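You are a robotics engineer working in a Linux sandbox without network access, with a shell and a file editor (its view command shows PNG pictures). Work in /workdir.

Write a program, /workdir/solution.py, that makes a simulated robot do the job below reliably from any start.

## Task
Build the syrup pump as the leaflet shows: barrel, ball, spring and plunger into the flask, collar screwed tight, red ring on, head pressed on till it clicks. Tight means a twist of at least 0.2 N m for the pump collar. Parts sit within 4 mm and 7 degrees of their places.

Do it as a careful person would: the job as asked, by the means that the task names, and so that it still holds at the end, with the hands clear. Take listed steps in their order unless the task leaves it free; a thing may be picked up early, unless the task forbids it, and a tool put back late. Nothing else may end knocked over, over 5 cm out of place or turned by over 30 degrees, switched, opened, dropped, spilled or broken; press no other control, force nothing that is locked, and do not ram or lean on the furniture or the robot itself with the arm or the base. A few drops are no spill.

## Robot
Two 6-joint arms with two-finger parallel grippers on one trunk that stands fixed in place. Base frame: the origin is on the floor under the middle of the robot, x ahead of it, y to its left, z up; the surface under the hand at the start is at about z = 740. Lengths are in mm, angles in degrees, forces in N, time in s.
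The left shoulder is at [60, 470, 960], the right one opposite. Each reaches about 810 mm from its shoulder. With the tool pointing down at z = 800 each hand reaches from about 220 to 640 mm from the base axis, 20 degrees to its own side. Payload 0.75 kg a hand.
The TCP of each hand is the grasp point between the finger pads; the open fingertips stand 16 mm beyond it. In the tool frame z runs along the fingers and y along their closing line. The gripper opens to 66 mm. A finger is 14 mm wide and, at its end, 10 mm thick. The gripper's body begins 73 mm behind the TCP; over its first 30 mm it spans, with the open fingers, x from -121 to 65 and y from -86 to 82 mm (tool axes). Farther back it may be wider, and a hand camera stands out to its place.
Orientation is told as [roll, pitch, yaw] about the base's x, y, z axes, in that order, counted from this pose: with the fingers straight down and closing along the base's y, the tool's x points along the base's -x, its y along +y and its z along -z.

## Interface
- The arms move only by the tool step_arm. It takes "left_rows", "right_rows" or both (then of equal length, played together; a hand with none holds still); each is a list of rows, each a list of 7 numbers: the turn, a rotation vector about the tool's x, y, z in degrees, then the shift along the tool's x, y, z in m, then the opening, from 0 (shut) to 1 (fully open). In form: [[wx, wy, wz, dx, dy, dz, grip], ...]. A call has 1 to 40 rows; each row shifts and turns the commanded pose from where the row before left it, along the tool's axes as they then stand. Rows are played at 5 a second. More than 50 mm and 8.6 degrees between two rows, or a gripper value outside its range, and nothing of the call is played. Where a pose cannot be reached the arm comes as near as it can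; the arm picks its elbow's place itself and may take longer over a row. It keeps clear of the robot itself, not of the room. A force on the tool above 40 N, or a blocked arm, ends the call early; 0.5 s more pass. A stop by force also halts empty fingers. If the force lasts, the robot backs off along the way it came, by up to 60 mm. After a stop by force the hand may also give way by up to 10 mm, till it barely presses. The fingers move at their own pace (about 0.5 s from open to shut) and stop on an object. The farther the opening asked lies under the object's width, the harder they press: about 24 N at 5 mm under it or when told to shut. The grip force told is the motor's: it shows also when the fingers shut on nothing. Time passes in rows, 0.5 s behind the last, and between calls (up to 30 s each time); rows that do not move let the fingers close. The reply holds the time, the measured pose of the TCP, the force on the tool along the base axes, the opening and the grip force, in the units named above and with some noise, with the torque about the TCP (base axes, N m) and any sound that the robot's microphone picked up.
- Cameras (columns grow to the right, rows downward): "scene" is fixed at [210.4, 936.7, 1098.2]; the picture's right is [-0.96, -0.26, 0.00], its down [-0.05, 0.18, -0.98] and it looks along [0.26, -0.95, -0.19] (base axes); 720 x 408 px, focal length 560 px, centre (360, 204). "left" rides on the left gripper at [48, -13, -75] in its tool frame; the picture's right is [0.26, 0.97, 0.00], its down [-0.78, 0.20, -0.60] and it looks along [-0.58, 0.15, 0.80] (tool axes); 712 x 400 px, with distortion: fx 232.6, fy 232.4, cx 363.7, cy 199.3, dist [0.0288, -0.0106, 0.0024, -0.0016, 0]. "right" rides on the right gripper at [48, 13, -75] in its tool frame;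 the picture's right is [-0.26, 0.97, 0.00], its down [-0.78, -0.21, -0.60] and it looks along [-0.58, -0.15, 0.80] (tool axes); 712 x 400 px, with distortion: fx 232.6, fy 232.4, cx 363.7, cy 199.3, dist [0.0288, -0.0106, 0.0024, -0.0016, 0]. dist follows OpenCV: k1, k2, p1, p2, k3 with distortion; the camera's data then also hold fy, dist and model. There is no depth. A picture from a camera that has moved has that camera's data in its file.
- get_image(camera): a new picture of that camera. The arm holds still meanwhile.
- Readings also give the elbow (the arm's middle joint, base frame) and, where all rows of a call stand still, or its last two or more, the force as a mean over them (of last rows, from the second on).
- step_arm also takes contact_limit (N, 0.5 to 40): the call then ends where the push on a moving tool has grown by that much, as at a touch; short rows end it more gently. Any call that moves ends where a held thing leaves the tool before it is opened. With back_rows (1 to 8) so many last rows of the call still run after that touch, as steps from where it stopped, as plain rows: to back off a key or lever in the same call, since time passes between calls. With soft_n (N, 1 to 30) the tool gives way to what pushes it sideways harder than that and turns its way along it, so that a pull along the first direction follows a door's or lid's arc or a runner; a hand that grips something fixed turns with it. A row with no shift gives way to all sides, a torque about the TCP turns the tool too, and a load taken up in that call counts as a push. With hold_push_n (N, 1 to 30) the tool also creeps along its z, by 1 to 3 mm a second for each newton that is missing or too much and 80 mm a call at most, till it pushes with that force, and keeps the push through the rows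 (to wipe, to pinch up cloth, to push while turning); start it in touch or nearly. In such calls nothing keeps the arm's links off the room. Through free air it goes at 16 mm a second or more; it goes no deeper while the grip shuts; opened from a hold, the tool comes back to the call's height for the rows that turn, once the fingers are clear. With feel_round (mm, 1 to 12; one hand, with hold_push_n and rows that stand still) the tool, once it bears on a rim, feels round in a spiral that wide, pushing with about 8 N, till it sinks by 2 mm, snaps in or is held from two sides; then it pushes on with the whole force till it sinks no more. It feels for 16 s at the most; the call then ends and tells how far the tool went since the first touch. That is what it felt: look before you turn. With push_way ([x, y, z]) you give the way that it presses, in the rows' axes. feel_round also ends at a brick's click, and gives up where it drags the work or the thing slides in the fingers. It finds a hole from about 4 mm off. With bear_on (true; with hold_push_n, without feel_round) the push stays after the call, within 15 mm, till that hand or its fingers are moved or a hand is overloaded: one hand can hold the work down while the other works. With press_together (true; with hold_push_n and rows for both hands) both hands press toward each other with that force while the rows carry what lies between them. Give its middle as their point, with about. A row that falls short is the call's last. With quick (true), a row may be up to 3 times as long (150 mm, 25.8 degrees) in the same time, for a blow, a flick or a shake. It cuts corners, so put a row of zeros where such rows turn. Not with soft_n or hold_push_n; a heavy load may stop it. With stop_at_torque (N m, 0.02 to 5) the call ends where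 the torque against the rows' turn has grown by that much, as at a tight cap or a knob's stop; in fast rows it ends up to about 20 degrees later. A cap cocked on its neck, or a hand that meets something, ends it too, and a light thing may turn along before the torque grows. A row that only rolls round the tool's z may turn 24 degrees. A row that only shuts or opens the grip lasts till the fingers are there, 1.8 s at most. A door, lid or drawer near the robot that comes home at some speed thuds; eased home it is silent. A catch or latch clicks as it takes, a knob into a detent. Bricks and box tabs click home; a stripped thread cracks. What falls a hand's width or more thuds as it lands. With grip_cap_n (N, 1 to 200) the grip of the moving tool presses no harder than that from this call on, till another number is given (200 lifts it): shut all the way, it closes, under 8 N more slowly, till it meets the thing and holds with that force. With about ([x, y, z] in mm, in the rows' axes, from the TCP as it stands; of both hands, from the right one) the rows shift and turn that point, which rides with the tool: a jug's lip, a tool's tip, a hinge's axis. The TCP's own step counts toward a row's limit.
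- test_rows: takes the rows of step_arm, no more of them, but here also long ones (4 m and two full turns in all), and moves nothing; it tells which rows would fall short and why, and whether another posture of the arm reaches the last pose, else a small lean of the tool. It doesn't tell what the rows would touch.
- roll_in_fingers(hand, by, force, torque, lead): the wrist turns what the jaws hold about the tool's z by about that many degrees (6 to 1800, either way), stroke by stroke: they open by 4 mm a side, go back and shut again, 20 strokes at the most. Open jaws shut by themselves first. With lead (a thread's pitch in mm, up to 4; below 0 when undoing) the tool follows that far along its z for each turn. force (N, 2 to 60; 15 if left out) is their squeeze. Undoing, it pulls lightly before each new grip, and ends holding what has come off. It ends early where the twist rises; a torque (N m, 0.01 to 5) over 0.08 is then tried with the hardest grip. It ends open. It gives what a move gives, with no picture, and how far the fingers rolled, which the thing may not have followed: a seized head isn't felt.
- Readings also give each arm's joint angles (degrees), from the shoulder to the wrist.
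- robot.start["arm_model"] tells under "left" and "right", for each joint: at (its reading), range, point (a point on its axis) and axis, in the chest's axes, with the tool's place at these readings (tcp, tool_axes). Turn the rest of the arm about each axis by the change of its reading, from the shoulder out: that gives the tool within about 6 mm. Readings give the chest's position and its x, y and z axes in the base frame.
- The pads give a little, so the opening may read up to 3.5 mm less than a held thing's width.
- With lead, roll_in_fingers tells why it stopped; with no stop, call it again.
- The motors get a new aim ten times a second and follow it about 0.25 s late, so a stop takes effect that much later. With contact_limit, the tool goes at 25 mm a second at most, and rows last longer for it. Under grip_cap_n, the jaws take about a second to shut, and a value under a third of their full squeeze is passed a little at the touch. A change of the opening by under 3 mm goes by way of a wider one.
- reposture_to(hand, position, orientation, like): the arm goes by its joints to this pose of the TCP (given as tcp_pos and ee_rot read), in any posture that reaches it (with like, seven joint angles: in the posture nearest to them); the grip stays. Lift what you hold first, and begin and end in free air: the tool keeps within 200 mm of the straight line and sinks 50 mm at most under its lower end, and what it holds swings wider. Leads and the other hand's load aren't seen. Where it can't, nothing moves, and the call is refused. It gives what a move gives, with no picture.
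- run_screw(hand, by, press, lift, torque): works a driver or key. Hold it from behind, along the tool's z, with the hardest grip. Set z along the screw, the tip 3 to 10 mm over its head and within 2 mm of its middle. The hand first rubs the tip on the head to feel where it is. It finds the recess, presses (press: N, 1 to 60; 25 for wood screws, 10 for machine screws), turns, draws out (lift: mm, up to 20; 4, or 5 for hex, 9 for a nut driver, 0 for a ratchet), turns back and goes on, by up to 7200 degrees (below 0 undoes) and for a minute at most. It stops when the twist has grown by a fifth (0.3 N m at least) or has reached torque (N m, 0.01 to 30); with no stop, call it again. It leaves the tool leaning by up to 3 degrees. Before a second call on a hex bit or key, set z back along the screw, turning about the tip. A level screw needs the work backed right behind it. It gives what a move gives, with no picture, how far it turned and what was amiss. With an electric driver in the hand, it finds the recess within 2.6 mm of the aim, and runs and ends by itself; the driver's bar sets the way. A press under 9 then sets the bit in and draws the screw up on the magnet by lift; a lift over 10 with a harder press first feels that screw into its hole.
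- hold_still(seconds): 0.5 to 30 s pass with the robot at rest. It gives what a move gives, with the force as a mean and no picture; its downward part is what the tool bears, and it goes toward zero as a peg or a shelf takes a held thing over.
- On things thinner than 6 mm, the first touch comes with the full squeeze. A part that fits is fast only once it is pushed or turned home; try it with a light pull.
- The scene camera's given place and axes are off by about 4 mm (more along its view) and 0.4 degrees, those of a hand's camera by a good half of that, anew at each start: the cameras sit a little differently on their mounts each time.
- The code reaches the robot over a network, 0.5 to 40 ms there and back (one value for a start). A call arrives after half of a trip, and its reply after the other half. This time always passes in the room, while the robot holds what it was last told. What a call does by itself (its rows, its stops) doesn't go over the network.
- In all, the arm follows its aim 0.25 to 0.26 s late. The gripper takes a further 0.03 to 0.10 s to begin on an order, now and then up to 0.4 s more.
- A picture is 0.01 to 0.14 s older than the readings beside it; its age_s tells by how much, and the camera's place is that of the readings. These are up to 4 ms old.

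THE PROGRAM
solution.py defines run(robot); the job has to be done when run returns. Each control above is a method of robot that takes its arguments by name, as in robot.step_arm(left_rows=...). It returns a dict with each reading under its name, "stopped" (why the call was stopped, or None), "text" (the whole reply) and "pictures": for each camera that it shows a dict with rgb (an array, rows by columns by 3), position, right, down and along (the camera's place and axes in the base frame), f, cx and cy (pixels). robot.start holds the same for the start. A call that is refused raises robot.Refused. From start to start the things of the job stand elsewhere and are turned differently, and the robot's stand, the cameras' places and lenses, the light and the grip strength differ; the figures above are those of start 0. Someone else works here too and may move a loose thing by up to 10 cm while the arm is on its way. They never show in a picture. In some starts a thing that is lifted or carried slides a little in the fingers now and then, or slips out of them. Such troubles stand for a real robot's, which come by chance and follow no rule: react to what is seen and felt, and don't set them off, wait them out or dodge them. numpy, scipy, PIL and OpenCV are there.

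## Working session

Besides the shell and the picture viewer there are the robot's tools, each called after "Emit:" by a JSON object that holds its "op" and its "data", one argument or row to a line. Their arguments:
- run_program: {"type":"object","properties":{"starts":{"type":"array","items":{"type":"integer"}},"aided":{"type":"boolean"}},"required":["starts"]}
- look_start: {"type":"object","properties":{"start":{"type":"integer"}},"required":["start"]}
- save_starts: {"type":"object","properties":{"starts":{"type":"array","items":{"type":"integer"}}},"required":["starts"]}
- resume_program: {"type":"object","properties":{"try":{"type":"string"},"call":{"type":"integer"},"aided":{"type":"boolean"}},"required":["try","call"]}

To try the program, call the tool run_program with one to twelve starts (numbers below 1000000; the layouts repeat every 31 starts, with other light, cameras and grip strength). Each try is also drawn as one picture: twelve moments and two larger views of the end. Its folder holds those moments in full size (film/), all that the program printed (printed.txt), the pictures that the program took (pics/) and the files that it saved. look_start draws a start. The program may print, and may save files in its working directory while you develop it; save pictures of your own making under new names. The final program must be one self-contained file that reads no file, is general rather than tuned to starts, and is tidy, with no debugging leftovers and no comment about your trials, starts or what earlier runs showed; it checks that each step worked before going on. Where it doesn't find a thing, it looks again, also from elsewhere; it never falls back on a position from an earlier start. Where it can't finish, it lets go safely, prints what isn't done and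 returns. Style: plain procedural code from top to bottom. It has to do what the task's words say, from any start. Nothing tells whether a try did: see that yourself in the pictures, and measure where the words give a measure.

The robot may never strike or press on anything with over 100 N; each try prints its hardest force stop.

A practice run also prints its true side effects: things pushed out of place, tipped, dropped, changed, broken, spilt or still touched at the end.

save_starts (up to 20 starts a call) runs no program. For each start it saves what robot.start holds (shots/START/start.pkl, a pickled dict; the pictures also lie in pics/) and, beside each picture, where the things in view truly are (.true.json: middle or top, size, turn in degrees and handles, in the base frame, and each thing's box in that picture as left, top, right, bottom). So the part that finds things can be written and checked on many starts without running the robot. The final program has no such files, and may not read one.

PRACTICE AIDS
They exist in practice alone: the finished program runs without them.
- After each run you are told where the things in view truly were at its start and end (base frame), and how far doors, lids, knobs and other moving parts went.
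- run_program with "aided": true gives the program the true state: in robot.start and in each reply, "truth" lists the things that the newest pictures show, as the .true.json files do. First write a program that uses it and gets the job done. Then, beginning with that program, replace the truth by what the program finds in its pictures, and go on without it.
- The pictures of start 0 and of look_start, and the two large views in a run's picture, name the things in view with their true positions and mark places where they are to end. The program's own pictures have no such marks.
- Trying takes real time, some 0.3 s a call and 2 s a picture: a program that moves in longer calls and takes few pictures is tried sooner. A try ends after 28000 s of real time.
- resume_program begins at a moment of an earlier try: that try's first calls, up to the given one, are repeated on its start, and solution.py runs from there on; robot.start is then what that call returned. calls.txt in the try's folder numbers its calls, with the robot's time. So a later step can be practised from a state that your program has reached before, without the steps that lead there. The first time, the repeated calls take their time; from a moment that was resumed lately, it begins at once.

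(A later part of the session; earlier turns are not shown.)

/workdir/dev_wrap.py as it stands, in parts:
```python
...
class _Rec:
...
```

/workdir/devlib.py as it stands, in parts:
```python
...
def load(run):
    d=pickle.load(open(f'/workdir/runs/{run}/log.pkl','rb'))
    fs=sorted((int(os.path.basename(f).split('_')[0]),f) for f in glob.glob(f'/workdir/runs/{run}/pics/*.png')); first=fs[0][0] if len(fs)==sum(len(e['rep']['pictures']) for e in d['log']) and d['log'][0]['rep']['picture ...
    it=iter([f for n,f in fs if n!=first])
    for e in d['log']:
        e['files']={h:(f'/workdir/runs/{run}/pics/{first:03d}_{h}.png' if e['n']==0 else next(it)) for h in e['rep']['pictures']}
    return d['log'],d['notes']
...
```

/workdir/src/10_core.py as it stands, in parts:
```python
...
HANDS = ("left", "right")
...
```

```bash
cd /workdir; cat src/70_handle.py src/80_build.py
```

```text
# ---------------------------------------------------------------- taking and setting down

def grips(hand, width):
    """Whether the fingers are shut on something of this width."""
    return width - 4.5 < STATE[hand]["width"] < width + 3


def squared_up(in_hand, height):
    """The part's pose in the hand once the fingers have centred it between them."""
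    axis = in_hand[1][:, 2]
    pose = nudged(in_hand, np.r_[0, 0, 0, np.degrees(np.cross(axis, unit(axis * [1, 0, 1])))], height)
    return moved(pose, -carry(pose, (0, 0, height)) * [0, 1, 0])


def shove(name, detour):
    """Shoves a part that can't be gripped where it lies."""
    hand, tool, shift = choose_shove(name, detour)
    park(OTHER[hand])
    reach_in(hand, tool, 0)
    STATE["things"][name] = moved(STATE["things"][name], shift)
    move_straight(hand, moved(tool, shift + 7 * unit(shift)), 2)
    move_straight(hand, moved(tool, shift), 2)
    back_off(hand)


def take(name, detour):
    """Has a close look at the part and picks it up, with whichever hand does it better."""
    things = STATE["things"]
    grip = choose_grip(name, things[name], detour)
    if grip is None:
        sight_part(name, views_round(middle_of(name, things[name]), 70, 160))
        grip = choose_grip(name, things[name], detour)
    for _ in range(3):
        if grip is None:
            return shove(name, detour)
        hand, looked_from = grip["hand"], grip["tool"]
        park(OTHER[hand])
        set_grip(hand, FULL_OPEN)
        views = two_looks(hand, moved(looked_from, 45 * UP), solids_of(name, things[name]), standing_solids(but=(name,)))
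        pose = sight_part(name, views)
        grip = choose_grip(name, things[name], detour, grip)
        if grip and grip["hand"] == hand and np.linalg.norm(grip["tool"][0] - looked_from[0]) < 30 \
                and np.trace(grip["tool"][1].T @ looked_from[1]) > 2.6:
            break
    else:
        raise Trouble(f"the looks at the {name} do not agree")
    arm, (height, width) = STATE[hand], grip["pinch"]
    reach_in(hand, moved(grip["tool"], pose[0] - things[name][0]), grip["opening"])
    in_hand = squared_up(relative(tool_pose(hand), pose), height)
    set_grip(hand, 0)
    if not grips(hand, width):
        set_grip(hand, grip["opening"])
        raise Trouble(f"the fingers missed the {name}")
    del things[name]
    STATE["ruled_out"].clear()
    arm.update(holds=name, in_hand=in_hand, pinch=grip["pinch"])
    move_straight(hand, moved(tool_pose(hand), 22 * UP), 4)
    back_off(hand)
    sight_load(hand, [look(hand)])


def let_go(hand, pose):
    """Opens the fingers on a part that is to stay at this pose, and backs off."""
    arm = STATE[hand]
    STATE["things"][arm["holds"]], arm["holds"] = pose, None
    set_grip(hand, arm["pinch"][1] + 12)
    back_off(hand)


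def put_down(hand):
    """Sets the held part down where the left hand can take it well."""
    arm = STATE[hand]
    park(OTHER[hand])
    name, (pose, in_hand) = arm["holds"], choose_place(hand)
    hold_as(hand, in_hand)
    travel(hand, joints_for(hand, *tool_for(moved(pose, 25 * UP), in_hand)))
    sight_load(hand, [look(hand)])
    if np.trace(arm["in_hand"][1].T @ in_hand[1]) < 2.95:
        raise Trouble(f"the {name} has turned in the fingers")
    tool = tool_for(pose, arm["in_hand"])
    move_straight(hand, moved(tool, 7 * UP), 4)
    settle(hand, moved(tool, 7 * UP), level=1.5, height=2, tries=3)
    for depth in (2, 5, 8, 11):
        move_straight(hand, moved(tool, -depth * UP), 1.2)
        if tool_pose(hand)[0][2] > tool[0][2] - depth + 2.5:
            break
    play(hand, [bearing_down(hand, arm["q"], 0)])
    if not grips(hand, arm["pinch"][1]) or tool_pose(hand)[0][2] > tool[0][2] + 7:
        raise Trouble(f"the {name} did not come down on the table")
    let_go(hand, pose)


def hold_as(hand, in_hand):
    """Takes another of the poses that come to the same for the held part."""
    arm = STATE[hand]
    pinched = carry(arm["in_hand"], (0, 0, arm["pinch"][0]))
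    arm["in_hand"], arm["pinch"] = in_hand, ((pinched - in_hand[0]) @ in_hand[1][:, 2], arm["pinch"][1])


def regain():
    """After a mishap: notes what has left the fingers, and takes both hands into free air."""
    for hand in HANDS:
        arm = STATE[hand]
        name = arm["holds"]
        if name and not grips(hand, arm["pinch"][1]):
            print(f"the {name} has slipped out of the fingers")
            place, arm["holds"] = middle_of(name, chain(tool_pose(hand), arm["in_hand"])), None
            lose_sight_of(name, place)
            if np.linalg.norm((place - on_pump(0)[0])[:2]) < 12:
                STATE["things"][name], STATE["unchecked"] = on_pump(SEAT[name]), [name]
        if not arm["holds"] and arm["grip"] == 0:
            set_grip(hand, arm["width"] + 14)
        try:
            back_off(hand)
        except Trouble as trouble:
            print(trouble)


# ---------------------------------------------------------------- building the pump

ORDER = ("barrel", "ball", "spring", "plunger", "collar", "ring", "head")
PITCH = 4.0

# The narrow passes on a part's way down: the height on the part that leads, and the height on the pump that it meets.
PASSES = {"barrel": ((0, 150), (64, 150)), "ball": (), "spring": ((0, 153),), "plunger": ((0, 153),),
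          "collar": ((17, None), (0, 153)), "ring": ((0, None),), "head": ((0, None),)}
PROBES = np.vstack([np.zeros((2, 3)), 1.8 * circle(3)])


def centre_line(height):
    """The point at this height on the line that the next part has to follow."""
    point = on_pump(height)[0]
    if "plunger" not in STATE["built"]:
        return point
    foot, axes = STATE["things"]["plunger"]
    return foot + axes[:, 2] * (point[2] - foot[2]) / axes[2, 2]


def put_on(name, plan):
    """Lowers the part in the left hand into or onto the pump, and lets go of it there."""
    arm = STATE["left"]
    _, in_hand, angle, _ = plan
    hold_as("left", in_hand)
    park("right")
    look_at_pump(tool_for(on_pump(ENTRY[name] + 18, angle), in_hand))
    end = let_go_height(name, arm["in_hand"], arm["pinch"][1])
    if end is None or reachable("left", tool_for(on_pump(ENTRY[name] + 12, angle), arm["in_hand"])) is None:
        raise Trouble(f"the {name} has shifted in the fingers")
    aside = PROBES[STATE["probes"]]

    def lower(height, lead, step, offset=0.0):
        """Brings the part's lower end to this height, with the point lead above it on the centre line."""
        tool = tool_for((centre_line(height + lead) + offset - lead * UP, about_z(angle)), arm["in_hand"])
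        move_straight("left", tool, step)
        return tool

    def is_blocked(height):
        return chain(tool_pose("left"), arm["in_hand"])[0][2] > on_pump(height)[0][2] + 3.6

    travel("left", joints_for("left", *tool_for((centre_line(ENTRY[name] + 14), about_z(angle)), arm["in_hand"])))
    blocked = False
    for lead, height in PASSES[name]:
        height = (height or STATE["things"]["plunger"][0][2] + HEIGHT["plunger"] - on_pump(0)[0][2]) - lead
        settle("left", lower(height + 3.5, lead, 3, aside), carry(arm["in_hand"], (0, 0, lead)), 0.6)
        lower(max(height - 8, end), lead, 1.5, aside)
        blocked = is_blocked(max(height - 8, end))
        if blocked:
            break
    if not blocked:
        if name == "ball":
            settle("left", lower(end + 2, 6, 3), middle_of(name, arm["in_hand"]), 0.8)
        lower(end, 0, 2.5)
        blocked = is_blocked(end)
    if not blocked:
        sight_load("left", [look("left")])
    if blocked or is_blocked(end + 1.5) or not grips("left", arm["pinch"][1]):
        STATE["probes"] += 1
        raise Trouble(f"the {name} did not go on")
    STATE["unchecked"] = [name]
    held = chain(tool_pose("left"), arm["in_hand"])
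    let_go("left", on_pump(end, bearing(held[1][:, 0])) if name in ("collar", "head") else on_pump(SEAT[name]))


def is_on(name):
    """Looks whether the part that was let go over the pump has got where it should. If not, notes where it is."""
    things, seat = STATE["things"], on_pump(SEAT[name])
    set_grip("left", FULL_OPEN)
    seen, pose = name in ("ball", "spring") and is_in_bore(name), seat
    if not seen and name != "ball":
        seen, pose = sight_on_pump(name, look_at_pump(moved(tool_pose("left"), 5 * UP)))
        seat = on_pump(SEAT[name])
    STATE["unchecked"] = []
    if not seen:
        lose_sight_of(name, seat[0])
        return False
    high = pose[0][2] - seat[0][2]
    if -4 < high < {"collar": 12, "head": 8}.get(name, 3.5) and np.linalg.norm((pose[0] - seat[0])[:2]) < 4 \
            and angle_between(pose[1][:, 2], UP) < 7:
        things[name] = on_pump(SEAT[name] + high * (name in ("collar", "head")), bearing(pose[1][:, 0]))
        return True
    things[name] = pose
    return False


def add_part(name):
    """Gets the part onto the pump, starting over from wherever a mishap leaves it."""
    detour = 6.0
    for _ in range(24):
        try:
            hand = next((hand for hand in HANDS if STATE[hand]["holds"]), None)
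            plan = hand == "left" and STATE["probes"] < len(PROBES) \
                and way_onto_pump(name, STATE[hand]["in_hand"], STATE[hand]["pinch"][1], 2)
            if plan:
                put_on(name, plan)
            elif hand:
                put_down(hand)
                detour += 6
            elif STATE["unchecked"]:
                if is_on(name):
                    STATE["built"].append(name)
                    if name in ("ball", "spring"):
                        del STATE["things"][name]
                    return
                print(f"the {name} is not in its place")
            elif name in STATE["things"]:
                STATE["probes"] = 0
                take(name, detour)
            else:
                search(name)
        except Trouble as trouble:
            print(trouble)
            regain()
    raise Hopeless(f"the {name} could not be put on")


def plan_stroke(name, wanted):
    """The best stroke that turns a part on the pump toward the angle wanted: the tool's first pose and the angle."""
    pose, way = STATE["things"][name], 1 if wanted > 0 else -1
    pinched, steps = pose[0] + {"collar": 14, "head": 22}[name] * UP, int(np.ceil(abs(wanted) / 10))
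    strokes = []
    for lean in (0, 7, -7, 14, -14, 24, -24):
        frames = [about_z(way * angle) @ about_y(180 - lean) for angle in range(0, 360, 10)]
        tools = [(pinched - 9 * axes[:, 2], axes) for axes in frames]
        postures = [reachable("left", tool, 3) for tool in tools] * 2
        for first in range(36):
            if postures[first] is None or name == "head" and abs(frames[first][:, 1] @ pose[1][:, 0]) > 0.6:
                continue
            last = first
            while last - first < steps and postures[last + 1] is not None and abs(postures[last + 1] - postures[last]).max() < 30:
                last += 1
            cost = 10 * (1 - (last - first) / max(steps, 1)) + abs(lean) / 5 + posture_cost(postures[first]) / 3
            strokes.append((cost, tools[first], postures[first:last + 1]))
    for _, tool, path in cheapest_first(strokes)[:30]:
        if is_clear("left", path[::3], FULL_OPEN, standing_solids(but=(name,)), None, 2, 2) \
                and way_out("left", tool, FULL_OPEN, standing_solids())[0] > 2:
            return tool, way * min(abs(wanted), 10 * (len(path) - 1))
    raise Trouble(f"the {name} is out of reach for turning")


def sight_for_turning(name, wanted):
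    """Looks at the part on the pump from where the hand will grip it. Returns how high it is above its seat."""
    tool = plan_stroke(name, wanted)[0]
    park("right")
    set_grip("left", FULL_OPEN)
    STATE["built"].remove(name)
    STATE["unchecked"] = [name]
    try:
        seen, pose = sight_on_pump(name, look_at_pump(moved(tool, way_out("left", tool, FULL_OPEN, standing_solids())[1])))
    finally:
        STATE["built"].append(name)
        STATE["unchecked"] = []
    if not seen:
        raise Trouble(f"the {name} is not to be seen on the pump")
    STATE["things"][name] = middle_of(name, pose) - HEIGHT[name] / 2 * UP, about_z(bearing(pose[1][:, 0]))
    return STATE["things"][name][0][2] - on_pump(SEAT[name])[0][2]


def grip_for_turning(name, tool):
    reach_in("left", tool, FULL_OPEN)
    set_grip("left", 0)
    if not grips("left", PINCHES[name][0][1]):
        set_grip("left", FULL_OPEN)
        raise Trouble(f"the fingers missed the {name}")


def release():
    play("left", [bearing_down("left", STATE["left"]["q"], 0)])
    set_grip("left", FULL_OPEN)
    back_off("left")


def turn_on_pump(name, wanted):
    """Grips a part on the pump and turns it toward the angle wanted. Returns whether it got there in this stroke."""
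    tool, angle = plan_stroke(name, wanted)
    grip_for_turning(name, tool)
    tool, pose = tool_pose("left"), STATE["things"][name]
    path = [spun(tool, pose[0], a) for a in np.linspace(0, angle, int(abs(angle) / 6) + 2)[1:]]
    if follow("left", [joints_for("left", *tool) for tool in path]):
        raise Trouble(f"the hand was stopped while it turned the {name}")
    STATE["things"][name] = spun(pose, pose[0], angle)
    return angle == wanted


def screw_stroke(press, idle):
    """Turns the collar on by one stroke. Returns the twist that it took beyond the idle torque at the hardest."""
    tool, span = plan_stroke("collar", -330)
    grip_for_turning("collar", tool)
    tool = np.r_[tool[0][:2], tool_pose("left")[0][2]], tool[1]
    angle, twists = 0, [0.0] * 4
    while angle >= span and twists[-1] < 0.36 and min(twists[-3:]) < 0.28 and min(twists[-6:]) < 0.14:
        pose = moved(spun(tool, STATE["things"]["collar"][0], angle), PITCH * angle / 360 * UP)
        if play("left", [bearing_down("left", joints_for("left", *pose), press)] * (1 if angle else 2)):
            raise Trouble("the hand was stopped while it turned the collar")
        torque = STATE["reply"]["left_torque"][2]
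        if angle and len(idle) < 25:
            idle.append(torque)
        twists.append(torque - np.median(idle) if len(idle) > 5 else 0)
        angle -= 3 if twists[-1] > 0.09 else 10
    release()
    return max(twists)


def tighten():
    """Screws the collar down till it is on its seat and has taken a firm twist."""
    idle, twist, press = [], 0.0, 6.0
    for _ in range(24):
        try:
            high = sight_for_turning("collar", -330)
            if twist > 0.26 and high < 2.5:
                return
            if twist > 0.26:
                print("the collar binds above its seat")
                turn_on_pump("collar", 120)
                release()
                twist = 0.0
            else:
                press = min(press + 3 * (twist > 0.12), 15)
                twist = screw_stroke(press, idle)
        except Trouble as trouble:
            print(trouble)
            regain()
    raise Hopeless("the collar could not be screwed tight")


def press_home():
    """Presses the gripped head down, harder and harder, till it clicks."""
    tool = tool_pose("left")
    for force in range(4, 23, 3):
        here = np.r_[tool[0][:2], tool_pose("left")[0][2]], tool[1]
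        if play("left", [bearing_down("left", joints_for("left", *here), force)] * 2):
            raise Trouble("the hand was stopped while it pressed the head")
        if STATE["reply"].get("heard"):
            play("left", [bearing_down("left", STATE["left"]["q"], force)] * 2)
            return True
    return False


def finish_head():
    """Turns the spout over the label and presses the head on till it clicks."""
    presses, clicked, STATE["label"] = 0, False, None
    for _ in range(12):
        try:
            if STATE["label"] is None:
                STATE["label"] = find_label()
            high = sight_for_turning("head", wrap(STATE["label"] - bearing(STATE["things"]["head"][1][:, 0])))
            off = wrap(STATE["label"] - bearing(STATE["things"]["head"][1][:, 0]))
            if abs(off) < 3.5 and high < 2 and (clicked or presses > 1):
                return
            if turn_on_pump("head", off) and not (clicked and high < 2):
                clicked, presses = press_home() or clicked, presses + 1
            release()
        except Trouble as trouble:
            print(trouble)
            regain()
    raise Hopeless("the head could not be pressed home with its spout over the label")


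def stand_down():
    """Sets down what is still held and takes both hands clear."""
    for hand in HANDS:
        for _ in range(3):
            try:
                if STATE[hand]["holds"]:
                    put_down(hand)
                travel(hand, REST)
                break
            except Trouble as trouble:
                print(trouble)
                regain()


def run(robot):
    begin(robot)
    done = []
    try:
        first_look()
        for name in ORDER:
            add_part(name)
            if name == "collar":
                tighten()
            if name == "head":
                finish_head()
            done.append(name)
            print(f"the {name} is in place")
    except (Trouble, Hopeless, robot.Refused) as trouble:
        print(f"Not done: {', '.join(name for name in ORDER if name not in done)}, because {trouble}")
        regain()
    stand_down()
```

```bash
cd /workdir; cat dev_wrap.py devlib.py; for f in ed.py odd.py multi.py plan.py why.py; do echo "## $f"; cat tmp/$f; done; ls; ls runs 2>/dev/null | tail -30
```

```text
# ---- development only
import pickle as _pickle, traceback as _tb, time as _time, copy as _copy
class _Rec:
    def __init__(s,r): s.r=r; s.start=r.start; s.Refused=r.Refused; s.log=[]; s.n=0; s.t=0; s._put('start',{},r.start)
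    def _put(s,name,kw,rep):
        s.t=rep.get('time',s.t)
        d={k:v for k,v in rep.items() if k!='pictures'}; d['pictures']={c:{k:v for k,v in p.items() if k!='rgb'} for c,p in (rep.get('pictures') or {}).items()}
        s.log.append(dict(n=s.n,name=name,kw=kw,rep=d,cal={h:{k:np.copy(v) for k,v in STATE[h].items() if k in('offsets','flex','mount','command','q','width')} for h in HANDS if h in STATE}))
        if rep.get('heard') or rep.get('stopped'): _say('!!',name,rep.get('heard'),rep.get('stopped'))
    def __getattr__(s,name):
        def f(**kw):
            s.n+=1; rep=getattr(s.r,name)(**kw); s._put(name,kw,rep); return rep
        return f
NOTES=[]; SNAPS=[]; _R=[]
def _say(*a):
    if _R: print(f'[{_R[0].n} {_R[0].t:.0f}s]',*a)
def truth(name):
    for e in _R[0].log[::-1]:
        for t in e['rep'].get('truth') or []:
            if name==t['name'].split()[-1]: return t
def _tr(name):
    t,f=truth(name),truth('flask')
    if not t or not f: return ''
    d=np.array(t['centre'],float)-f['centre']+[0,0,75]
    if name=='head': d-=19.5*heading(t['yaw']-90)
    return f"<true d{d[:2]} low {d[2]-HEIGHT[name]/2:.1f} tilt {t['tilt']} relyaw {wrap(t['yaw']-f['yaw']):.0f}>"
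def _inh(h,n):
    t=truth(n)
    if not t: return ''
    P=chain(tool_pose(h),STATE[h]['in_hand']); c=carry(P,[19.5*(n=='head'),0,HEIGHT[n]/2])
    return f"<err {(c-t['centre']).round(1)} tilt {angle_between(P[1][:,2],UP):.0f}/{t['tilt']}>"
def _snap(tag):
    s={k:_copy.deepcopy(v) for k,v in STATE.items() if k not in('robot','reply','left','right')}
    for h in HANDS: s[h]={k:_copy.deepcopy(v) for k,v in STATE[h].items() if k!='first picture'}
    SNAPS.append((_R[0].n,tag,s))
def _note(tag,views,solids):
    for v in views: NOTES.append((tag,v.get('n'),v['pose'],solids))
def _hook(name,before=None,after=None):
    f=globals()[name]
    def g(*a,**k):
        c=before(*a,**k) if before else None
        r=f(*a,**k)
        if after: after(r,c,*a,**k)
        return r
    globals()[name]=g
def _p(name,pose): return f"{middle_of(name,pose)} ax{pose[1][:,2]}"
def _hooks():
    T=lambda: STATE['things']
    _hook('look',None,lambda r,c,h: r.update(n=_R[0].n))
    _hook('first_look',None,lambda r,c: _say('found',{n:middle_of(n,p).round().tolist() for n,p in T().items()}))
    _hook('add_part',lambda n:(_snap('add '+n),_say('== add',n)))
    _hook('tighten',lambda:(_snap('tighten'),_say('== tighten')))
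    _hook('finish_head',lambda:(_snap('finish'),_say('== finish head')))
    _hook('search',lambda n:(_snap('search '+n),_say('search',n)),lambda r,c,n:_say('  ->',_p(n,T()[n])))
    _hook('take',lambda n,d:_snap('take '+n),lambda r,c,n,d:_say('took',n,[(h,STATE[h]['width'],STATE['reply'][h+'_gripper_force']) for h in HANDS if STATE[h]['holds']]))
    _hook('choose_grip',None,lambda g,c,n,p,d,like=None: like and _say('grip',g and f"{g['hand']} cost {g['cost']:.1f} gap {g['gap']:.1f} pinch {g['pinch']} tilt {angle_between(g['tool'][1][:,2],-UP):.0f}"))
    _hook('sight_part',lambda n,V:(_snap('sight '+n),T()[n])[1],lambda r,c,n,V:(_note('part '+n,V,solids_of(n,r)),_say('sight',n,'moved',middle_of(n,r)-middle_of(n,c),'ax',r[1][:,2],'like %.2f'%likeness(n,r,V,standing_solids(but=(n,))))))
    def ld(r,c,h,V):
        a=STATE[h]; n=a['holds']; _say('load',n,'like %.2f'%r,'d',carry(a['in_hand'],(0,0,a['pinch'][0]))-carry(c,(0,0,a['pinch'][0])),'lean %.1f>%.1f'%(lean_of(c),lean_of(a['in_hand'])),'y %.1f'%np.degrees(a['in_hand'][1][1,2]),'w',a['width'],_inh(h,n))
        _note('load '+n,V[-1:],solids_of(n,chain(true_pose(h,V[-1]['q']),a['in_hand'])))
    _hook('sight_load',lambda h,V:STATE[h]['in_hand'],ld)
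    _hook('sight_pump',lambda V:(_snap('pump'),T()['flask'][0])[1],lambda r,c,V:(_note('pump',V,pump_solids()),_say('pump',r,'d',T()['flask'][0]-c,'like %.2f'%best_shift(V,pump_solids(but=('flask',)) or pump_solids(),np.zeros((1,3)),1.2,[s for n in STATE['unchecked']+['flask']*bool(STATE['built']) for s in solids_of(n,T()[n])])[0],T()['plunger'][1][:,2] if 'plunger' in STATE['built'] else '')))
    _hook('sight_on_pump',None,lambda r,c,n,V:(_note('on '+n,V,solids_of(n,r[1])),_say('on pump',n,r[0],'at',r[1][0]-T()['flask'][0],'tilt %.1f'%angle_between(r[1][1][:,2],UP),'yaw %.1f'%bearing(r[1][1][:,0]),'like %.2f'%likeness(n,r[1],V,standing_solids(but=(n,))),_tr(n))))
    _hook('shows_in_bore',None,lambda r,c,n,v:(_note('bore '+n,[v],solids_of('barrel',T()['barrel'])),_say('in bore',n,r,_tr(n))))
    _hook('choose_shove',None,lambda r,c,n,d:_say('SHOVE',n,r[0],r[2],'tilt %.0f'%angle_between(r[1][1][:,2],-UP)))
    _hook('put_on',lambda n,p:(_snap('put '+n),_say('put on',n,'lean %.0f'%lean_of(p[1]),'angle',p[2],'end',p[3])))
    _hook('put_down',lambda h:(_snap('down'),_say('put down',h)))
    _hook('let_go',lambda h,p:_say('let go',STATE[h]['holds'],'held at',middle_of(STATE[h]['holds'],chain(tool_pose(h),STATE[h]['in_hand']))-middle_of(STATE[h]['holds'],p),'F',STATE['reply'][h+'_ft_force']))
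    _hook('settle',None,lambda r,c,*a,**k: (np.hypot(*r[:2])>1.3 or abs(r[2])>3) and _say('settle left',r))
    _hook('screw_stroke',lambda *a:_R[0].n,lambda r,c,*a:_say('stroke twist',r,'tq',' '.join('%d'%round(100*e['rep']['left_torque'][2]) for e in _R[0].log[c:] if 'left_rows' in e['kw'] and e['kw']['left_rows'][0][6]==0),'grip',max(e['rep'].get('left_gripper_force',0) for e in _R[0].log[c:])))
    _hook('find_label',None,lambda r,c:_say('label',r,'true',truth('flask') and wrap(truth('flask')['yaw']-90)))
    _hook('press_home',None,lambda r,c:_say('pressed',r,STATE['reply']['left_ft_force']))
    _hook('regain',lambda:_say('regain'))
_run=run
def run(robot):
    np.set_printoptions(precision=2,suppress=True,linewidth=200)
    r=_Rec(robot); _R[:]=[r]; NOTES.clear(); SNAPS.clear(); t=_time.process_time()
    if not globals().get('_HOOKED'): _hooks(); globals()['_HOOKED']=True
    try: (globals().get('_resume') or _run)(r)
    except Exception: print(_tb.format_exc())
    finally:
        _say('END cpu %.0f'%(_time.process_time()-t))
        _pickle.dump(dict(log=r.log,notes=NOTES,snaps=SNAPS),open('log.pkl','wb'))
import glob, pickle, os, sys
for _f in sorted(glob.glob('/workdir/src/*.py')): exec(compile(open(_f).read(),_f,'exec'))
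np.set_printoptions(precision=2,suppress=True,linewidth=200)
def load(run):
    d=pickle.load(open(f'/workdir/runs/{run}/log.pkl','rb'))
    fs=sorted((int(os.path.basename(f).split('_')[0]),f) for f in glob.glob(f'/workdir/runs/{run}/pics/*.png')); first=fs[0][0] if len(fs)==sum(len(e['rep']['pictures']) for e in d['log']) and d['log'][0]['rep']['pictures'] else -1
    it=iter([f for n,f in fs if n!=first])
    for e in d['log']:
        e['files']={h:(f'/workdir/runs/{run}/pics/{first:03d}_{h}.png' if e['n']==0 else next(it)) for h in e['rep']['pictures']}
    return d['log'],d['notes']
def getpic(run,e,h):
    p=dict(e['rep']['pictures'][h]); p['rgb']=cv2.imread(e['files'][h])[...,::-1].copy(); return p
def reset():
    STATE.clear(); STATE.update({'things':{},'built':[],'ruled_out':[],'unchecked':[],'last place':{},'leaflet':None,'board':np.zeros(3)})
    for h in HANDS: STATE[h]={"offsets": np.zeros(6), "flex": np.zeros(6), "mount": np.zeros(6), "grip": 66.0,"holds":None,"lost":False}
def views_of(run,only=None,cal=False):
    L,_=load(run); reset(); out=[]
    for e in L:
        if 'left_tcp_pos' in e['rep']: take_reply(e['rep'])
        for h in e['rep']['pictures']:
            if h in HANDS and (only is None or e['n'] in only):
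                if cal and e['cal']:
                    for g in HANDS: STATE[g].update({k:e['cal'][g][k] for k in('offsets','flex','mount')})
                v=make_view(h,getpic(run,e,h)); v['n']=e['n']; out.append(v)
    return out
def truths(run):
    T={}
    for e in load(run)[0]:
        for t in e['rep'].get('truth') or []: T[t['name'].split()[-1]]=t
    return T
def show(ims,cols,path='/workdir/tmp/a.png',gamma=.75):
    ims=[np.dstack([i]*3) if i.ndim==2 else i for i in ims]; H=max(i.shape[0] for i in ims); W=max(i.shape[1] for i in ims)
    ims=[np.pad(i,((0,H-i.shape[0]),(0,W-i.shape[1]),(0,0))) for i in ims]
    while len(ims)%cols: ims.append(np.zeros_like(ims[0]))
    a=np.vstack([np.hstack(ims[k:k+cols]) for k in range(0,len(ims),cols)])
    cv2.imwrite(path,(255*(np.clip(a,0,255)/255.)**gamma).astype(np.uint8)[...,::-1])
def calibrated(run):
    V=views_of(run,only=range(50))
    for h in HANDS: calibrate_mount(h,[v for v in V if v['hand']==h and v['width']>20])
    V=V[2:]
    for v in V: v['pose']=camera_pose(v['hand'],v['q'])
    m=calibrate_joints(V); return V,m
def overlay(v,solids,size=None,zoom=None,blockers=(),centre=None,out=400,text=''):
    pts,_=edges_seen(v,solids,blockers); allp=project(v,surface_points(solids,8))
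    u=np.round((allp.min(0)+allp.max(0))/2 if centre is None else project(v,centre)); s=int(size or min(np.ptp(allp,axis=0).max()*1.2+14,400)); z=out/s
    im=cv2.warpAffine(whitened(v)*200,np.array([[z,0,out/2-z*u[0]],[0,z,out/2-z*u[1]]]),(out,out),flags=cv2.INTER_CUBIC)
    for q in project(v,pts): cv2.circle(im,tuple(np.round(((q-u)*z+out/2)*8).astype(int).tolist()),6,(0,255,0),-1,shift=3)
    im=im[::-1,::-1].copy(); cv2.putText(im,f"{v.get('n','')} {text}",(3,14),0,.5,(255,255,0),1); return im
def run_of(st): return os.path.basename(sorted(glob.glob(f'/workdir/runs/*_start{st}'))[-1])
def x_pose(t,B=None,b=None):
    name=t['name'].split()[-1]; c=np.array(t['centre'],float); d=0
    if b is not None:
        d=B[2]-wrap(b['yaw']+90); c=np.r_[B[:2],0]+about_z(d)@(c-[*b['centre'][:2],0])
    if name=='leaflet': return np.r_[c[:2],740]-101*heading(t['yaw']+90+d),about_z(t['yaw']+90+d)
    R=about_z(t['yaw']-90+d)@about_y(t['tilt'] if name!='ball' else 0)
    return c-R@[19.5*(name=='head'),0,HEIGHT[name]/2],R
def survey_data(st):
    """calibrated survey views and true poses in the believed frame"""
    f=f'/workdir/tmp/ds/{st}.pkl'; run=os.path.basename(sorted(glob.glob(f'/workdir/runs/*_start{st}'))[0])
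    if not os.path.exists(f):
        V,m=calibrated(run); os.makedirs('/workdir/tmp/ds',exist_ok=True)
        pickle.dump({k:v for k,v in STATE.items() if k!='reply'},open(f,'wb'))
    V=views_of(run,only=range(50))[2:]; STATE.update(pickle.load(open(f,'rb'))); [STATE[h].update(holds=None,lost=False) for h in HANDS]
    for v in V: v['pose']=camera_pose(v['hand'],v['q'])
    T=truths(run); STATE['things']={}
    return V,{n:x_pose(T[n],STATE['board'],T['board']) for n in T if n in SHAPES or n=='leaflet'}
def restore(run,n,tag=None):
    """STATE as at the last snapshot up to call n, with the arms as at call n"""
    d=pickle.load(open(f'/workdir/runs/{run}/log.pkl','rb')); L,_=load(run)
    s=[s for s in d['snaps'] if s[0]<=n and (tag is None or s[1]==tag)][-1]; STATE.clear(); STATE.update(s[2])
    for h in HANDS: STATE[h]['first picture']=getpic(run,L[0],h)
    take_reply([e for e in L if e['n']<=n and 'left_tcp_pos' in e['rep']][-1]['rep']); return s[:2]
## ed.py
def sub(f,a,b):
    s=open('/workdir/src/'+f).read(); assert s.count(a)==1,(f,s.count(a),a); open('/workdir/src/'+f,'w').write(s.replace(a,b))
def cut(f,start,end,new):
    s=open('/workdir/src/'+f).read(); assert s.count(start)==1,(f,start); i=s.index(start); j=s.index(end,i+1) if end else len(s); open('/workdir/src/'+f,'w').write(s[:i]+new+s[j:])
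## odd.py
import sys,glob,re,os
for d in sorted(glob.glob(f'/workdir/runs/{sys.argv[1]}_start*'),key=lambda d:int(d.split('start')[1])):
    if len(sys.argv)>2 and d.split('start')[1] not in sys.argv[2:]: continue
    f=d+'/dev.txt' if os.path.exists(d+'/dev.txt') else d+'/printed.txt'
    print('#',d.split('/')[-1]); n=''; last=None; k=0
    for l in open(f):
        l=l.rstrip(); m=re.match(r'\[(\d+) \d+s\] (.*)',l); t=m.group(2) if m else l
        if m: n=m.group(1)
        show=(not m and not t.endswith('is in place')) or t.startswith(('search','SHOVE','  ->')) or (t.startswith('!!') and 'snap' not in t) or 'False' in t
        mm=re.match(r'sight \w+ moved \[(.*?)\]',t)
        if mm and max(abs(float(x)) for x in mm.group(1).split())>5: show=True
        mm=re.match(r'load \w+ like (\S+) d \[(.*?)\] lean (\S+)>(\S+)',t)
        if mm and (max(abs(float(x)) for x in mm.group(2).split())>3 or 7<abs(float(mm.group(3))-float(mm.group(4)))<350): show=True
        mm=re.match(r'pump True d \[(.*?)\]',t)
        if mm and max(abs(float(x)) for x in mm.group(1).split())>3.5: show=True
        if show:
            if t==last: k+=1; continue
            if k: print('   x',k+1); k=0
            print(' ',n,t[:150]); last=t
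    if k: print('   x',k+1)
## multi.py
from devlib import *
# multi.py RUN "starts" tag size cols [out] [every]
run,starts,tag,size,cols=sys.argv[1],eval(sys.argv[2]),sys.argv[3],int(sys.argv[4]),int(sys.argv[5]); out=int(sys.argv[6]) if len(sys.argv)>6 else 250
sl=eval(sys.argv[7]) if len(sys.argv)>7 else slice(None)
ims=[]
for st in starts:
    r=f'{run}_start{st}'; L,N=load(r); N=[n for n in N if n[0]==tag][sl]
    V={v['n']:v for v in views_of(r,only=[n[1] for n in N],cal=True)}
    for t,n,pose,solids in N:
        v=V[n]; v['pose']=pose; ims.append(overlay(v,solids,size or None,out=out,text=f's{st}'))
show(ims,cols,gamma=1)
## plan.py
from devlib import *
import time
def setup(st):
    reset(); d=pickle.load(open(f'/workdir/tmp/ds/{st}.pkl','rb'))
    for h in HANDS: STATE[h].update({k:d[h][k] for k in('offsets','flex','mount')}); STATE[h].update(q=PARK.copy(),width=66.)
    STATE['board']=d['board']; R,things,L=pickle.load(open(f'/workdir/tmp/ds/found{st}.pkl','rb')); STATE['leaflet']=L
    STATE['things']={n:(on_floor(n,p) if n!='flask' else p) for n,p in things.items()}
if __name__=='__main__':
  for st in eval(sys.argv[1]):
    setup(st); s=f'L{st%31:02d} '; t0=time.time(); T=STATE['things']
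    for n in ORDER:
        t=time.time(); detour=6; s+=f'| {n[:3]} '
        for k in range(4):
            g=choose_grip(n,T[n],detour)
            if g is None:
                try: h,tool,sh=choose_shove(n,detour); s+=f'SHOVE{h[0]}{sh[:2].round()}t{angle_between(tool[1][:,2],-UP):.0f} '; T[n]=moved(T[n],sh); continue
                except Trouble: s+='NONE '; break
            h=g['hand']; ih=relative(g['tool'],T[n]); plan=h=='left' and way_onto_pump(n,ih,g['pinch'][1],2)
            s+=f"{h[0]}c{g['cost']:.0f}g{g['gap']:.0f}{'!' if g['gap']<1.5 else ''} "
            if plan: s+=f'l{lean_of(plan[1]):.0f} '; break
            del T[n]; STATE[h].update(holds=n,in_hand=ih,pinch=g['pinch'])
            try: T[n]=choose_place(h)[0]
            except Trouble as e: s+='NOPLACE '; STATE[h]['holds']=None; break
            STATE[h]['holds']=None; detour+=6; s+='' if abs(T[n][1][2,2]-1)<.05 or n=='barrel' else f'{T[n][1][2].round(1)}'
        T[n]=on_pump(SEAT[n]+8*(n=='collar')); STATE['built'].append(n)
        if n in('ball','spring'): del T[n]
        if n=='collar':
            try: s+=f"S{plan_stroke('collar',-330)[1]} "
            except Trouble: s+='NOSTROKE '
        if time.time()-t>6: s+=f'({time.time()-t:.0f}s)'
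    print(s,f'{time.time()-t0:.0f}s',flush=True)
## why.py
import sys; sys.path.insert(0,'/workdir/tmp')
from plan import *
from collections import Counter
def prep(st,n):
    setup(st); T=STATE['things']
    for m in ORDER[:ORDER.index(n)]:
        T[m]=on_pump(SEAT[m]); STATE['built'].append(m)
        if m in('ball','spring'): del T[m]
    return T
def why(hand,name,pose,tool,width,opening):
    others,own=standing_solids(but=(name,)),solids_of(name,pose); g=[]
    for lift,apart in((0,opening),(0,width),(12,opening),(24,opening),(40,opening)):
        q=reachable(hand,moved(tool,lift*UP),-1)
        if q is None: return 'reach',0
        a,b=arm_gaps(hand,q,apart,others); points,radii=arm_points(hand,q,apart); c=(floor_distance(points)-radii)[2*len(FINGER_POINTS):].min(); d=gap_to(own,points,radii,4)
        if b<1: return 'table',b
        if a<-2: return 'things',a
        if c<3: return 'body',c
        if d<min((apart-width)/2-1,3): return f'own{lift}{"o" if apart>width else "c"}',d
        g.append(a)
    return 'ok',min(g)
if __name__=='__main__':
  for st,n in eval(sys.argv[1]):
    T=prep(st,n); print('L',st%31,n)
    for h in HANDS:
        for p in PINCHES[n]:
            O=grip_options(h,n,T[n],p); R=[why(h,n,T[n],t,p[1],p[1]+9) for c,t in O]
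            on=[cost_onward(h,n,relative(t,T[n]),p[1],6) for (c,t),r in zip(O,R) if r[0]=='ok'][:400:3]
            print(' ',h,p,len(O),{k:(v,round(float(max(r[1] for r in R if r[0]==k)),1)) for k,v in Counter(r[0] for r in R).items()},'onward',min(on,default=None))
__pycache__
build.sh
dev_wrap.py
devlib.py
exp
mont.py
pics
py
runs
sheet.py
shots
solution.py
src
start0
tmp
024_start46
024_start47
024_start48
024_start49
024_start50
024_start51
024_start52
025_start53
025_start54
025_start55
025_start56
025_start57
025_start58
025_start59
025_start60
025_start61
026_start15
026_start2
028_start1
028_start10
028_start11
028_start13
028_start2
028_start3
028_start4
028_start5
028_start6
028_start7
028_start8
028_start9
```

```bash
cd /workdir; python3 - <<'E'
s=open('dev_wrap.py').read()
s=s.replace("""    if _R: print(f'[{_R[0].n} {_R[0].t:.0f}s]',*a)
""","""    if _R:
        with open('dev.txt','a') as f: _print(f'[{_R[0].n} {_R[0].t:.0f}s]',*a,file=f)
import builtins as _b
_print=_b.print
def print(*a):
    _print(*a)
    with open('dev.txt','a') as f: _print(*a,file=f)
""")
s=s.replace("    r=_Rec(robot); _R[:]=[r];","    open('dev.txt','w').close(); r=_Rec(robot); _R[:]=[r];")
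open('dev_wrap.py','w').write(s)
E
cat > tmp/t.py <<'E'
from devlib import *
for st in (1,2,3,4,5,6,7,8,9,10,11,13):
    L,_=load(f'028_start{st}')
    out=[]
    for e in L:
        r=e['rep']
        for h in HANDS:
            if h+'_rows' in e['kw'] and r[h+'_ft_force'][2]>19 and r[h+'_tcp_pos'][2]<830: out.append(f"{e['n']}{h[0]}:{r[h+'_ft_force'][2]:.0f}@{r[h+'_tcp_pos'][2]:.0f}")
    print(st,' '.join(out))
E
./py tmp/t.py; cat tmp/calls.py
```

```text
1 
2 
3 
4 
5 
6 
7 186r:25@765 187r:22@765 188r:28@765 189r:30@765 190r:29@765 191r:29@765 192r:30@765 193r:29@765 194r:28@765
8 
9 
10 
11 
13 
from devlib import *
run=sys.argv[1]; L,N=load(run); a=int(sys.argv[2]) if len(sys.argv)>2 else 0; b=int(sys.argv[3]) if len(sys.argv)>3 else 10**6; nm=sys.argv[4].split(',') if len(sys.argv)>4 else []
for e in L:
    r=e['rep']
    if not a<=e['n']<=b or 'left_tcp_pos' not in r: continue
    h='right' if 'right_rows' in e['kw'] or e['kw'].get('hand')=='right' or e['kw'].get('camera')=='right' else 'left'
    txt=' | '.join(l for l in r['text'].split('\n') if not l.startswith(('left_','right_','chest','time','left joints','right joints')))[:200]
    T={t['name'].split()[-1]:t for t in r.get('truth') or []}
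    print(e['n'],e['name'][:6],h[0],len(e['kw'].get(h+'_rows',[])),'t%.0f'%r['time'],np.array(r[h+'_tcp_pos']),np.delete(r[h+'_joint angles'],2),'w',r[h+'_grip_width'],'F',r[h+'_ft_force'],[(n,T[n]['centre'],T[n]['tilt']) for n in nm if n in T] or '',txt if e['name']!='get_image' else '')
```

```bash
cd /workdir; ./py tmp/calls.py 028_start7 180 200 spring,ball; sed -n 1,200p runs/028_start7/printed.txt | cut -c1-210 | sed -n 20,75p
```

```text
180 step_a r 2 t308 [252.9 -64.9 798.9] [59.4 38.  86.1 12.7 66.2 55.2] w 31.1 F [-3.0, -3.3, 1.0] [('spring', [247.0, -96.0, 747.0], 90), ('ball', [466.0, 240.0, 832.0], 93)] 
181 step_a r 4 t310 [ 262.1 -103.9  790.3] [57.6 32.8 97.3  8.7 57.5 55.2] w 31.1 F [3.1, 5.5, -2.0] [('spring', [247.0, -96.0, 747.0], 90), ('ball', [466.0, 240.0, 832.0], 93)] 
182 step_a r 6 t312 [ 261.4 -104.9  765.6] [57.6 35.7 97.8  9.1 54.  54.5] w 30.4 F [1.0, -2.1, 7.4] [('spring', [247.0, -96.0, 747.0], 90), ('ball', [466.0, 240.0, 832.0], 93)] 
183 step_a r 1 t312 [ 261.4 -104.8  765.6] [57.6 35.7 97.8  9.1 53.9 54.5] w 30.7 F [-1.4, -4.9, 9.0] [('spring', [247.0, -96.0, 747.0], 90), ('ball', [466.0, 240.0, 832.0], 93)] 
184 step_a r 1 t313 [ 261.4 -104.7  765.5] [57.6 35.7 97.8  9.1 53.9 54.4] w 30.4 F [0.0, -5.3, 9.1] [('spring', [247.0, -96.0, 747.0], 90), ('ball', [466.0, 240.0, 832.0], 93)] 
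185 step_a r 1 t314 [ 261.4 -104.6  765.5] [57.6 35.7 97.8  9.2 53.9 54.4] w 30.3 F [-0.7, -6.1, 10.4] [('spring', [247.0, -96.0, 747.0], 90), ('ball', [466.0, 240.0, 832.0], 93)] 
186 step_a r 6 t316 [ 261.7 -103.6  765.2] [57.6 35.9 97.5  9.3 54.  54.2] w 28.8 F [-8.9, -15.9, 24.6] [('spring', [247.0, -96.0, 747.0], 90), ('ball', [466.0, 240.0, 832.0], 93)] 
187 step_a r 1 t316 [ 261.7 -103.6  765.2] [57.6 35.9 97.5  9.3 54.  54.2] w 28.7 F [-5.3, -14.2, 22.4] [('spring', [247.0, -96.0, 747.0], 90), ('ball', [466.0, 240.0, 832.0], 93)] 
188 step_a r 1 t317 [ 261.7 -103.4  765.2] [57.5 35.9 97.5  9.7 54.1 53.8] w 28.6 F [-7.8, -19.0, 28.5] [('spring', [247.0, -96.0, 747.0], 90), ('ball', [466.0, 240.0, 832.0], 93)] 
189 step_a r 1 t318 [ 261.7 -103.3  765.2] [57.5 36.  97.5  9.7 54.1 53.8] w 28.2 F [-8.3, -21.3, 29.5] [('spring', [247.0, -96.0, 747.0], 90), ('ball', [466.0, 240.0, 832.0], 93)] 
190 step_a r 1 t318 [ 261.7 -103.3  765.2] [57.4 36.1 97.3  9.9 54.4 53.8] w 28.2 F [-7.4, -20.9, 29.4] [('spring', [247.0, -96.0, 747.0], 90), ('ball', [466.0, 240.0, 832.0], 93)] 
191 step_a r 1 t319 [ 261.7 -103.3  765.2] [57.4 36.1 97.3  9.9 54.4 53.8] w 28.2 F [-6.1, -16.9, 29.1] [('spring', [247.0, -96.0, 747.0], 90), ('ball', [466.0, 240.0, 832.0], 93)] 
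192 step_a r 1 t320 [ 261.8 -103.4  765.2] [57.4 36.1 97.3  9.8 54.4 53.8] w 28.7 F [-7.6, -16.1, 30.0] [('spring', [247.0, -96.0, 747.0], 90), ('ball', [466.0, 240.0, 832.0], 93)] 
193 step_a r 1 t321 [ 261.8 -103.5  765.3] [57.4 36.1 97.3  9.7 54.4 53.8] w 28.7 F [-5.4, -15.3, 28.6] [('spring', [247.0, -96.0, 747.0], 90), ('ball', [466.0, 240.0, 832.0], 93)] 
194 step_a r 1 t322 [ 261.8 -103.3  765.2] [57.3 36.1 97.3 10.  54.4 53.6] w 28.3 F [-6.6, -17.0, 28.4] [('spring', [247.0, -96.0, 747.0], 90), ('ball', [466.0, 240.0, 832.0], 93)] 
195 step_a r 8 t324 [ 262.9 -102.9  799.3] [57.2 31.9 96.8  9.5 58.7 54.6] w 30.9 F [-0.4, -0.6, -3.5] [('spring', [247.0, -96.0, 747.0], 90), ('ball', [466.0, 240.0, 832.0], 93)] 
196 step_a r 2 t326 [ 263.3 -103.3  800.1] [57.2 31.8 96.8  9.3 59.  54.6] w 65.8 F [0.0, -0.8, -2.3] [('spring', [247.0, -96.0, 747.0], 90), ('ball', [466.0, 240.0, 832.0], 93)] 
197 step_a r 4 t328 [ 260.3 -141.3  800.1] [ 57.1  25.5 107.9   3.7  51.2  57.4] w 65.8 F [1.9, 4.7, -1.9] [('spring', [247.0, -96.0, 747.0], 90), ('ball', [466.0, 240.0, 832.0], 93)] 
199 step_a r 5 t330 [263.  -64.8 800.9] [62.  35.3 89.4  3.6 59.8 62.8] w 65.8 F [-2.0, -5.3, 0.5] [('spring', [247.0, -96.0, 747.0], 90), ('ball', [466.0, 240.0, 832.0], 93)] 
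[104 195s] load barrel like 0.54 d [-0.13  0.   -0.38] lean 71.0>64.5 y 0.3 w 22.4 <err [0.2 3.7 1.5] tilt 6/6>
[104 195s] pump True d [-0.2  -0.39  0.21] like 0.48 
the barrel did not go on
[115 213s] regain
[116 218s] put on barrel lean 65 angle 60 end 53
[121 223s] load barrel like 0.54 d [-0.18  0.05 -0.16] lean 64.5>56.9 y 0.1 w 22.4 <err [0.6 4.  0.9] tilt 7/7>
[121 223s] pump True d [-0.97 -0.21  1.02] like 0.47 
[132 241s] load barrel like 0.35 d [ 0.05 -0.16  0.08] lean 56.9>56.7 y 0.4 w 22.4 <err [1.2 4.9 1.7] tilt 0/0>
[132 241s] let go barrel held at [ 0.19  0.63 41.38] F [-0.3, -1.3, 6.6]
[140 250s] pump True d [ 0.35 -0.33  0.37] like 0.43 
[140 250s] on pump barrel True at [ 1.63 -0.74 15.51] tilt 1.0 yaw 0.1 like 0.58 <true d[-1.  0.] low 15.0 tilt 0 relyaw 55>
the barrel is in place
[140 250s] == add ball
[145 260s] sight ball moved [ 0.34 -0.67 -1.6 ] ax [ 0. -0.  1.] like 0.50
[145 260s] grip left cost 3.8 gap 11.4 pinch (6, 12) tilt 10
[155 272s] load ball like 0.31 d [-0.42  0.06 -0.06] lean -9.9>-9.9 y 0.0 w 10.2 <err [ 5.3  1.5 -2.2] tilt 1/7>
[155 272s] took ball [('left', 10.2, 31.1)]
[155 272s] put on ball lean 0 angle 330 end 153
[160 282s] load ball like 0.52 d [-0.71  0.3   0.54] lean 0.0>0.0 y -0.0 w 10.2 <err [ 1.2  3.1 -0.9] tilt 0/13>
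[160 282s] pump True d [-1.89 -0.07  0.43] like 0.53 
[167 289s] load ball like 0.29 d [-0.11  0.    0.11] lean 0.0>0.0 y -0.0 w 10.2 <err [ 0.4  3.9 -1.7] tilt 0/13>
[167 289s] let go ball held at [-1.    0.1  64.17] F [1.1, 0.1, -0.7]
[172 295s] in bore ball True <true d[0. 0.] low 86.0 tilt 93 relyaw -45>
the ball is in place
[172 295s] == add spring
[179 306s] sight spring moved [-2.98  0.23 -1.26] ax [ 1.   -0.03 -0.  ] like 0.26
[179 306s] grip right cost 12.2 gap 20.5 pinch (22, 15.2) tilt 10
[185 314s] settle left [-0.47  1.33 -0.97]
[194 322s] settle left [-0.83 -0.03 -9.72]
something is in the way of the right hand
[194 322s] regain
[200 330s] sight spring moved [-12.45   0.95  -0.61] ax [ 1.  0. -0.] like 0.40
[200 330s] grip right cost 13.5 gap 16.3 pinch (22, 15.2) tilt 15
[212 344s] settle left [-0.31 -1.4  -2.41]
[215 347s] load spring like 0.24 d [0.13 0.   0.01] lean -75.0>-75.0 y -0.0 w 14.2 <err [-8.5  3.6 -2.6] tilt 90/93>
[215 347s] took spring [('right', 14.2, 30.9)]
[215 347s] put down right
[218 356s] load spring like 0.10 d [-0. -0.  0.] lean 105.0>105.0 y -0.0 w 14.1 <err [-7.8 11.9 -1.6] tilt 90/93>
[222 363s] let go spring held at [1.39 0.4  0.18] F [-1.2, -2.1, 0.2]
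[230 378s] sight spring moved [14.2  -8.08  0.74] ax [-0.77  0.64 -0.  ] like 0.32
[230 378s] grip left cost 5.3 gap 30.0 pinch (22, 15.2) tilt 0
[239 390s] load spring like 0.31 d [-0.05 -0.17  0.01] lean 89.9>89.9 y 0.0 w 14.6 <err [3.9 1.6 0.6] tilt 90/90>
[239 390s] took spring [('left', 14.6, 31.0)]
[239 390s] put on spring lean 90 angle 45 end 143
[243 401s] load spring like 0.49 d [-0.96 -0.01  1.01] lean 89.9>89.9 y 0.0 w 14.5 <err [1.6 4.7 0.9] tilt 0/0>
[243 401s] pump True d [0.85 0.05 1.05] like 0.50 
[251 409s] load spring like 0.37 d [0.01 0.01 0.02] lean 89.9>89.9 y -0.0 w 14.5 <err [1.8 4.3 0.4] tilt 0/0>
[251 409s] let go spring held at [-0.44  0.45 43.22] F [1.5, -1.3, 1.5]
[257 423s] in bore spring True <true d[-1.  0.] low 99.0 tilt 0 relyaw -15>
the spring is in place
[257 423s] == add plunger
[262 431s] sight plunger moved [ 0.36 -2.65 -0.63] ax [-0.  0.  1.] like 0.43
[262 431s] grip left cost 4.6 gap 30.0 pinch (60, 10) tilt 30
[270 445s] load plunger like 0.46 d [-1.42  0.18 -1.96] lean -29.8>-29.2 y -0.0 w 8.6 <err [4.5 4.6 0.4] tilt 1/1>
[270 445s] took plunger [('left', 8.6, 31.0)]
[270 445s] put on plunger lean -29 angle 330 end 131
```

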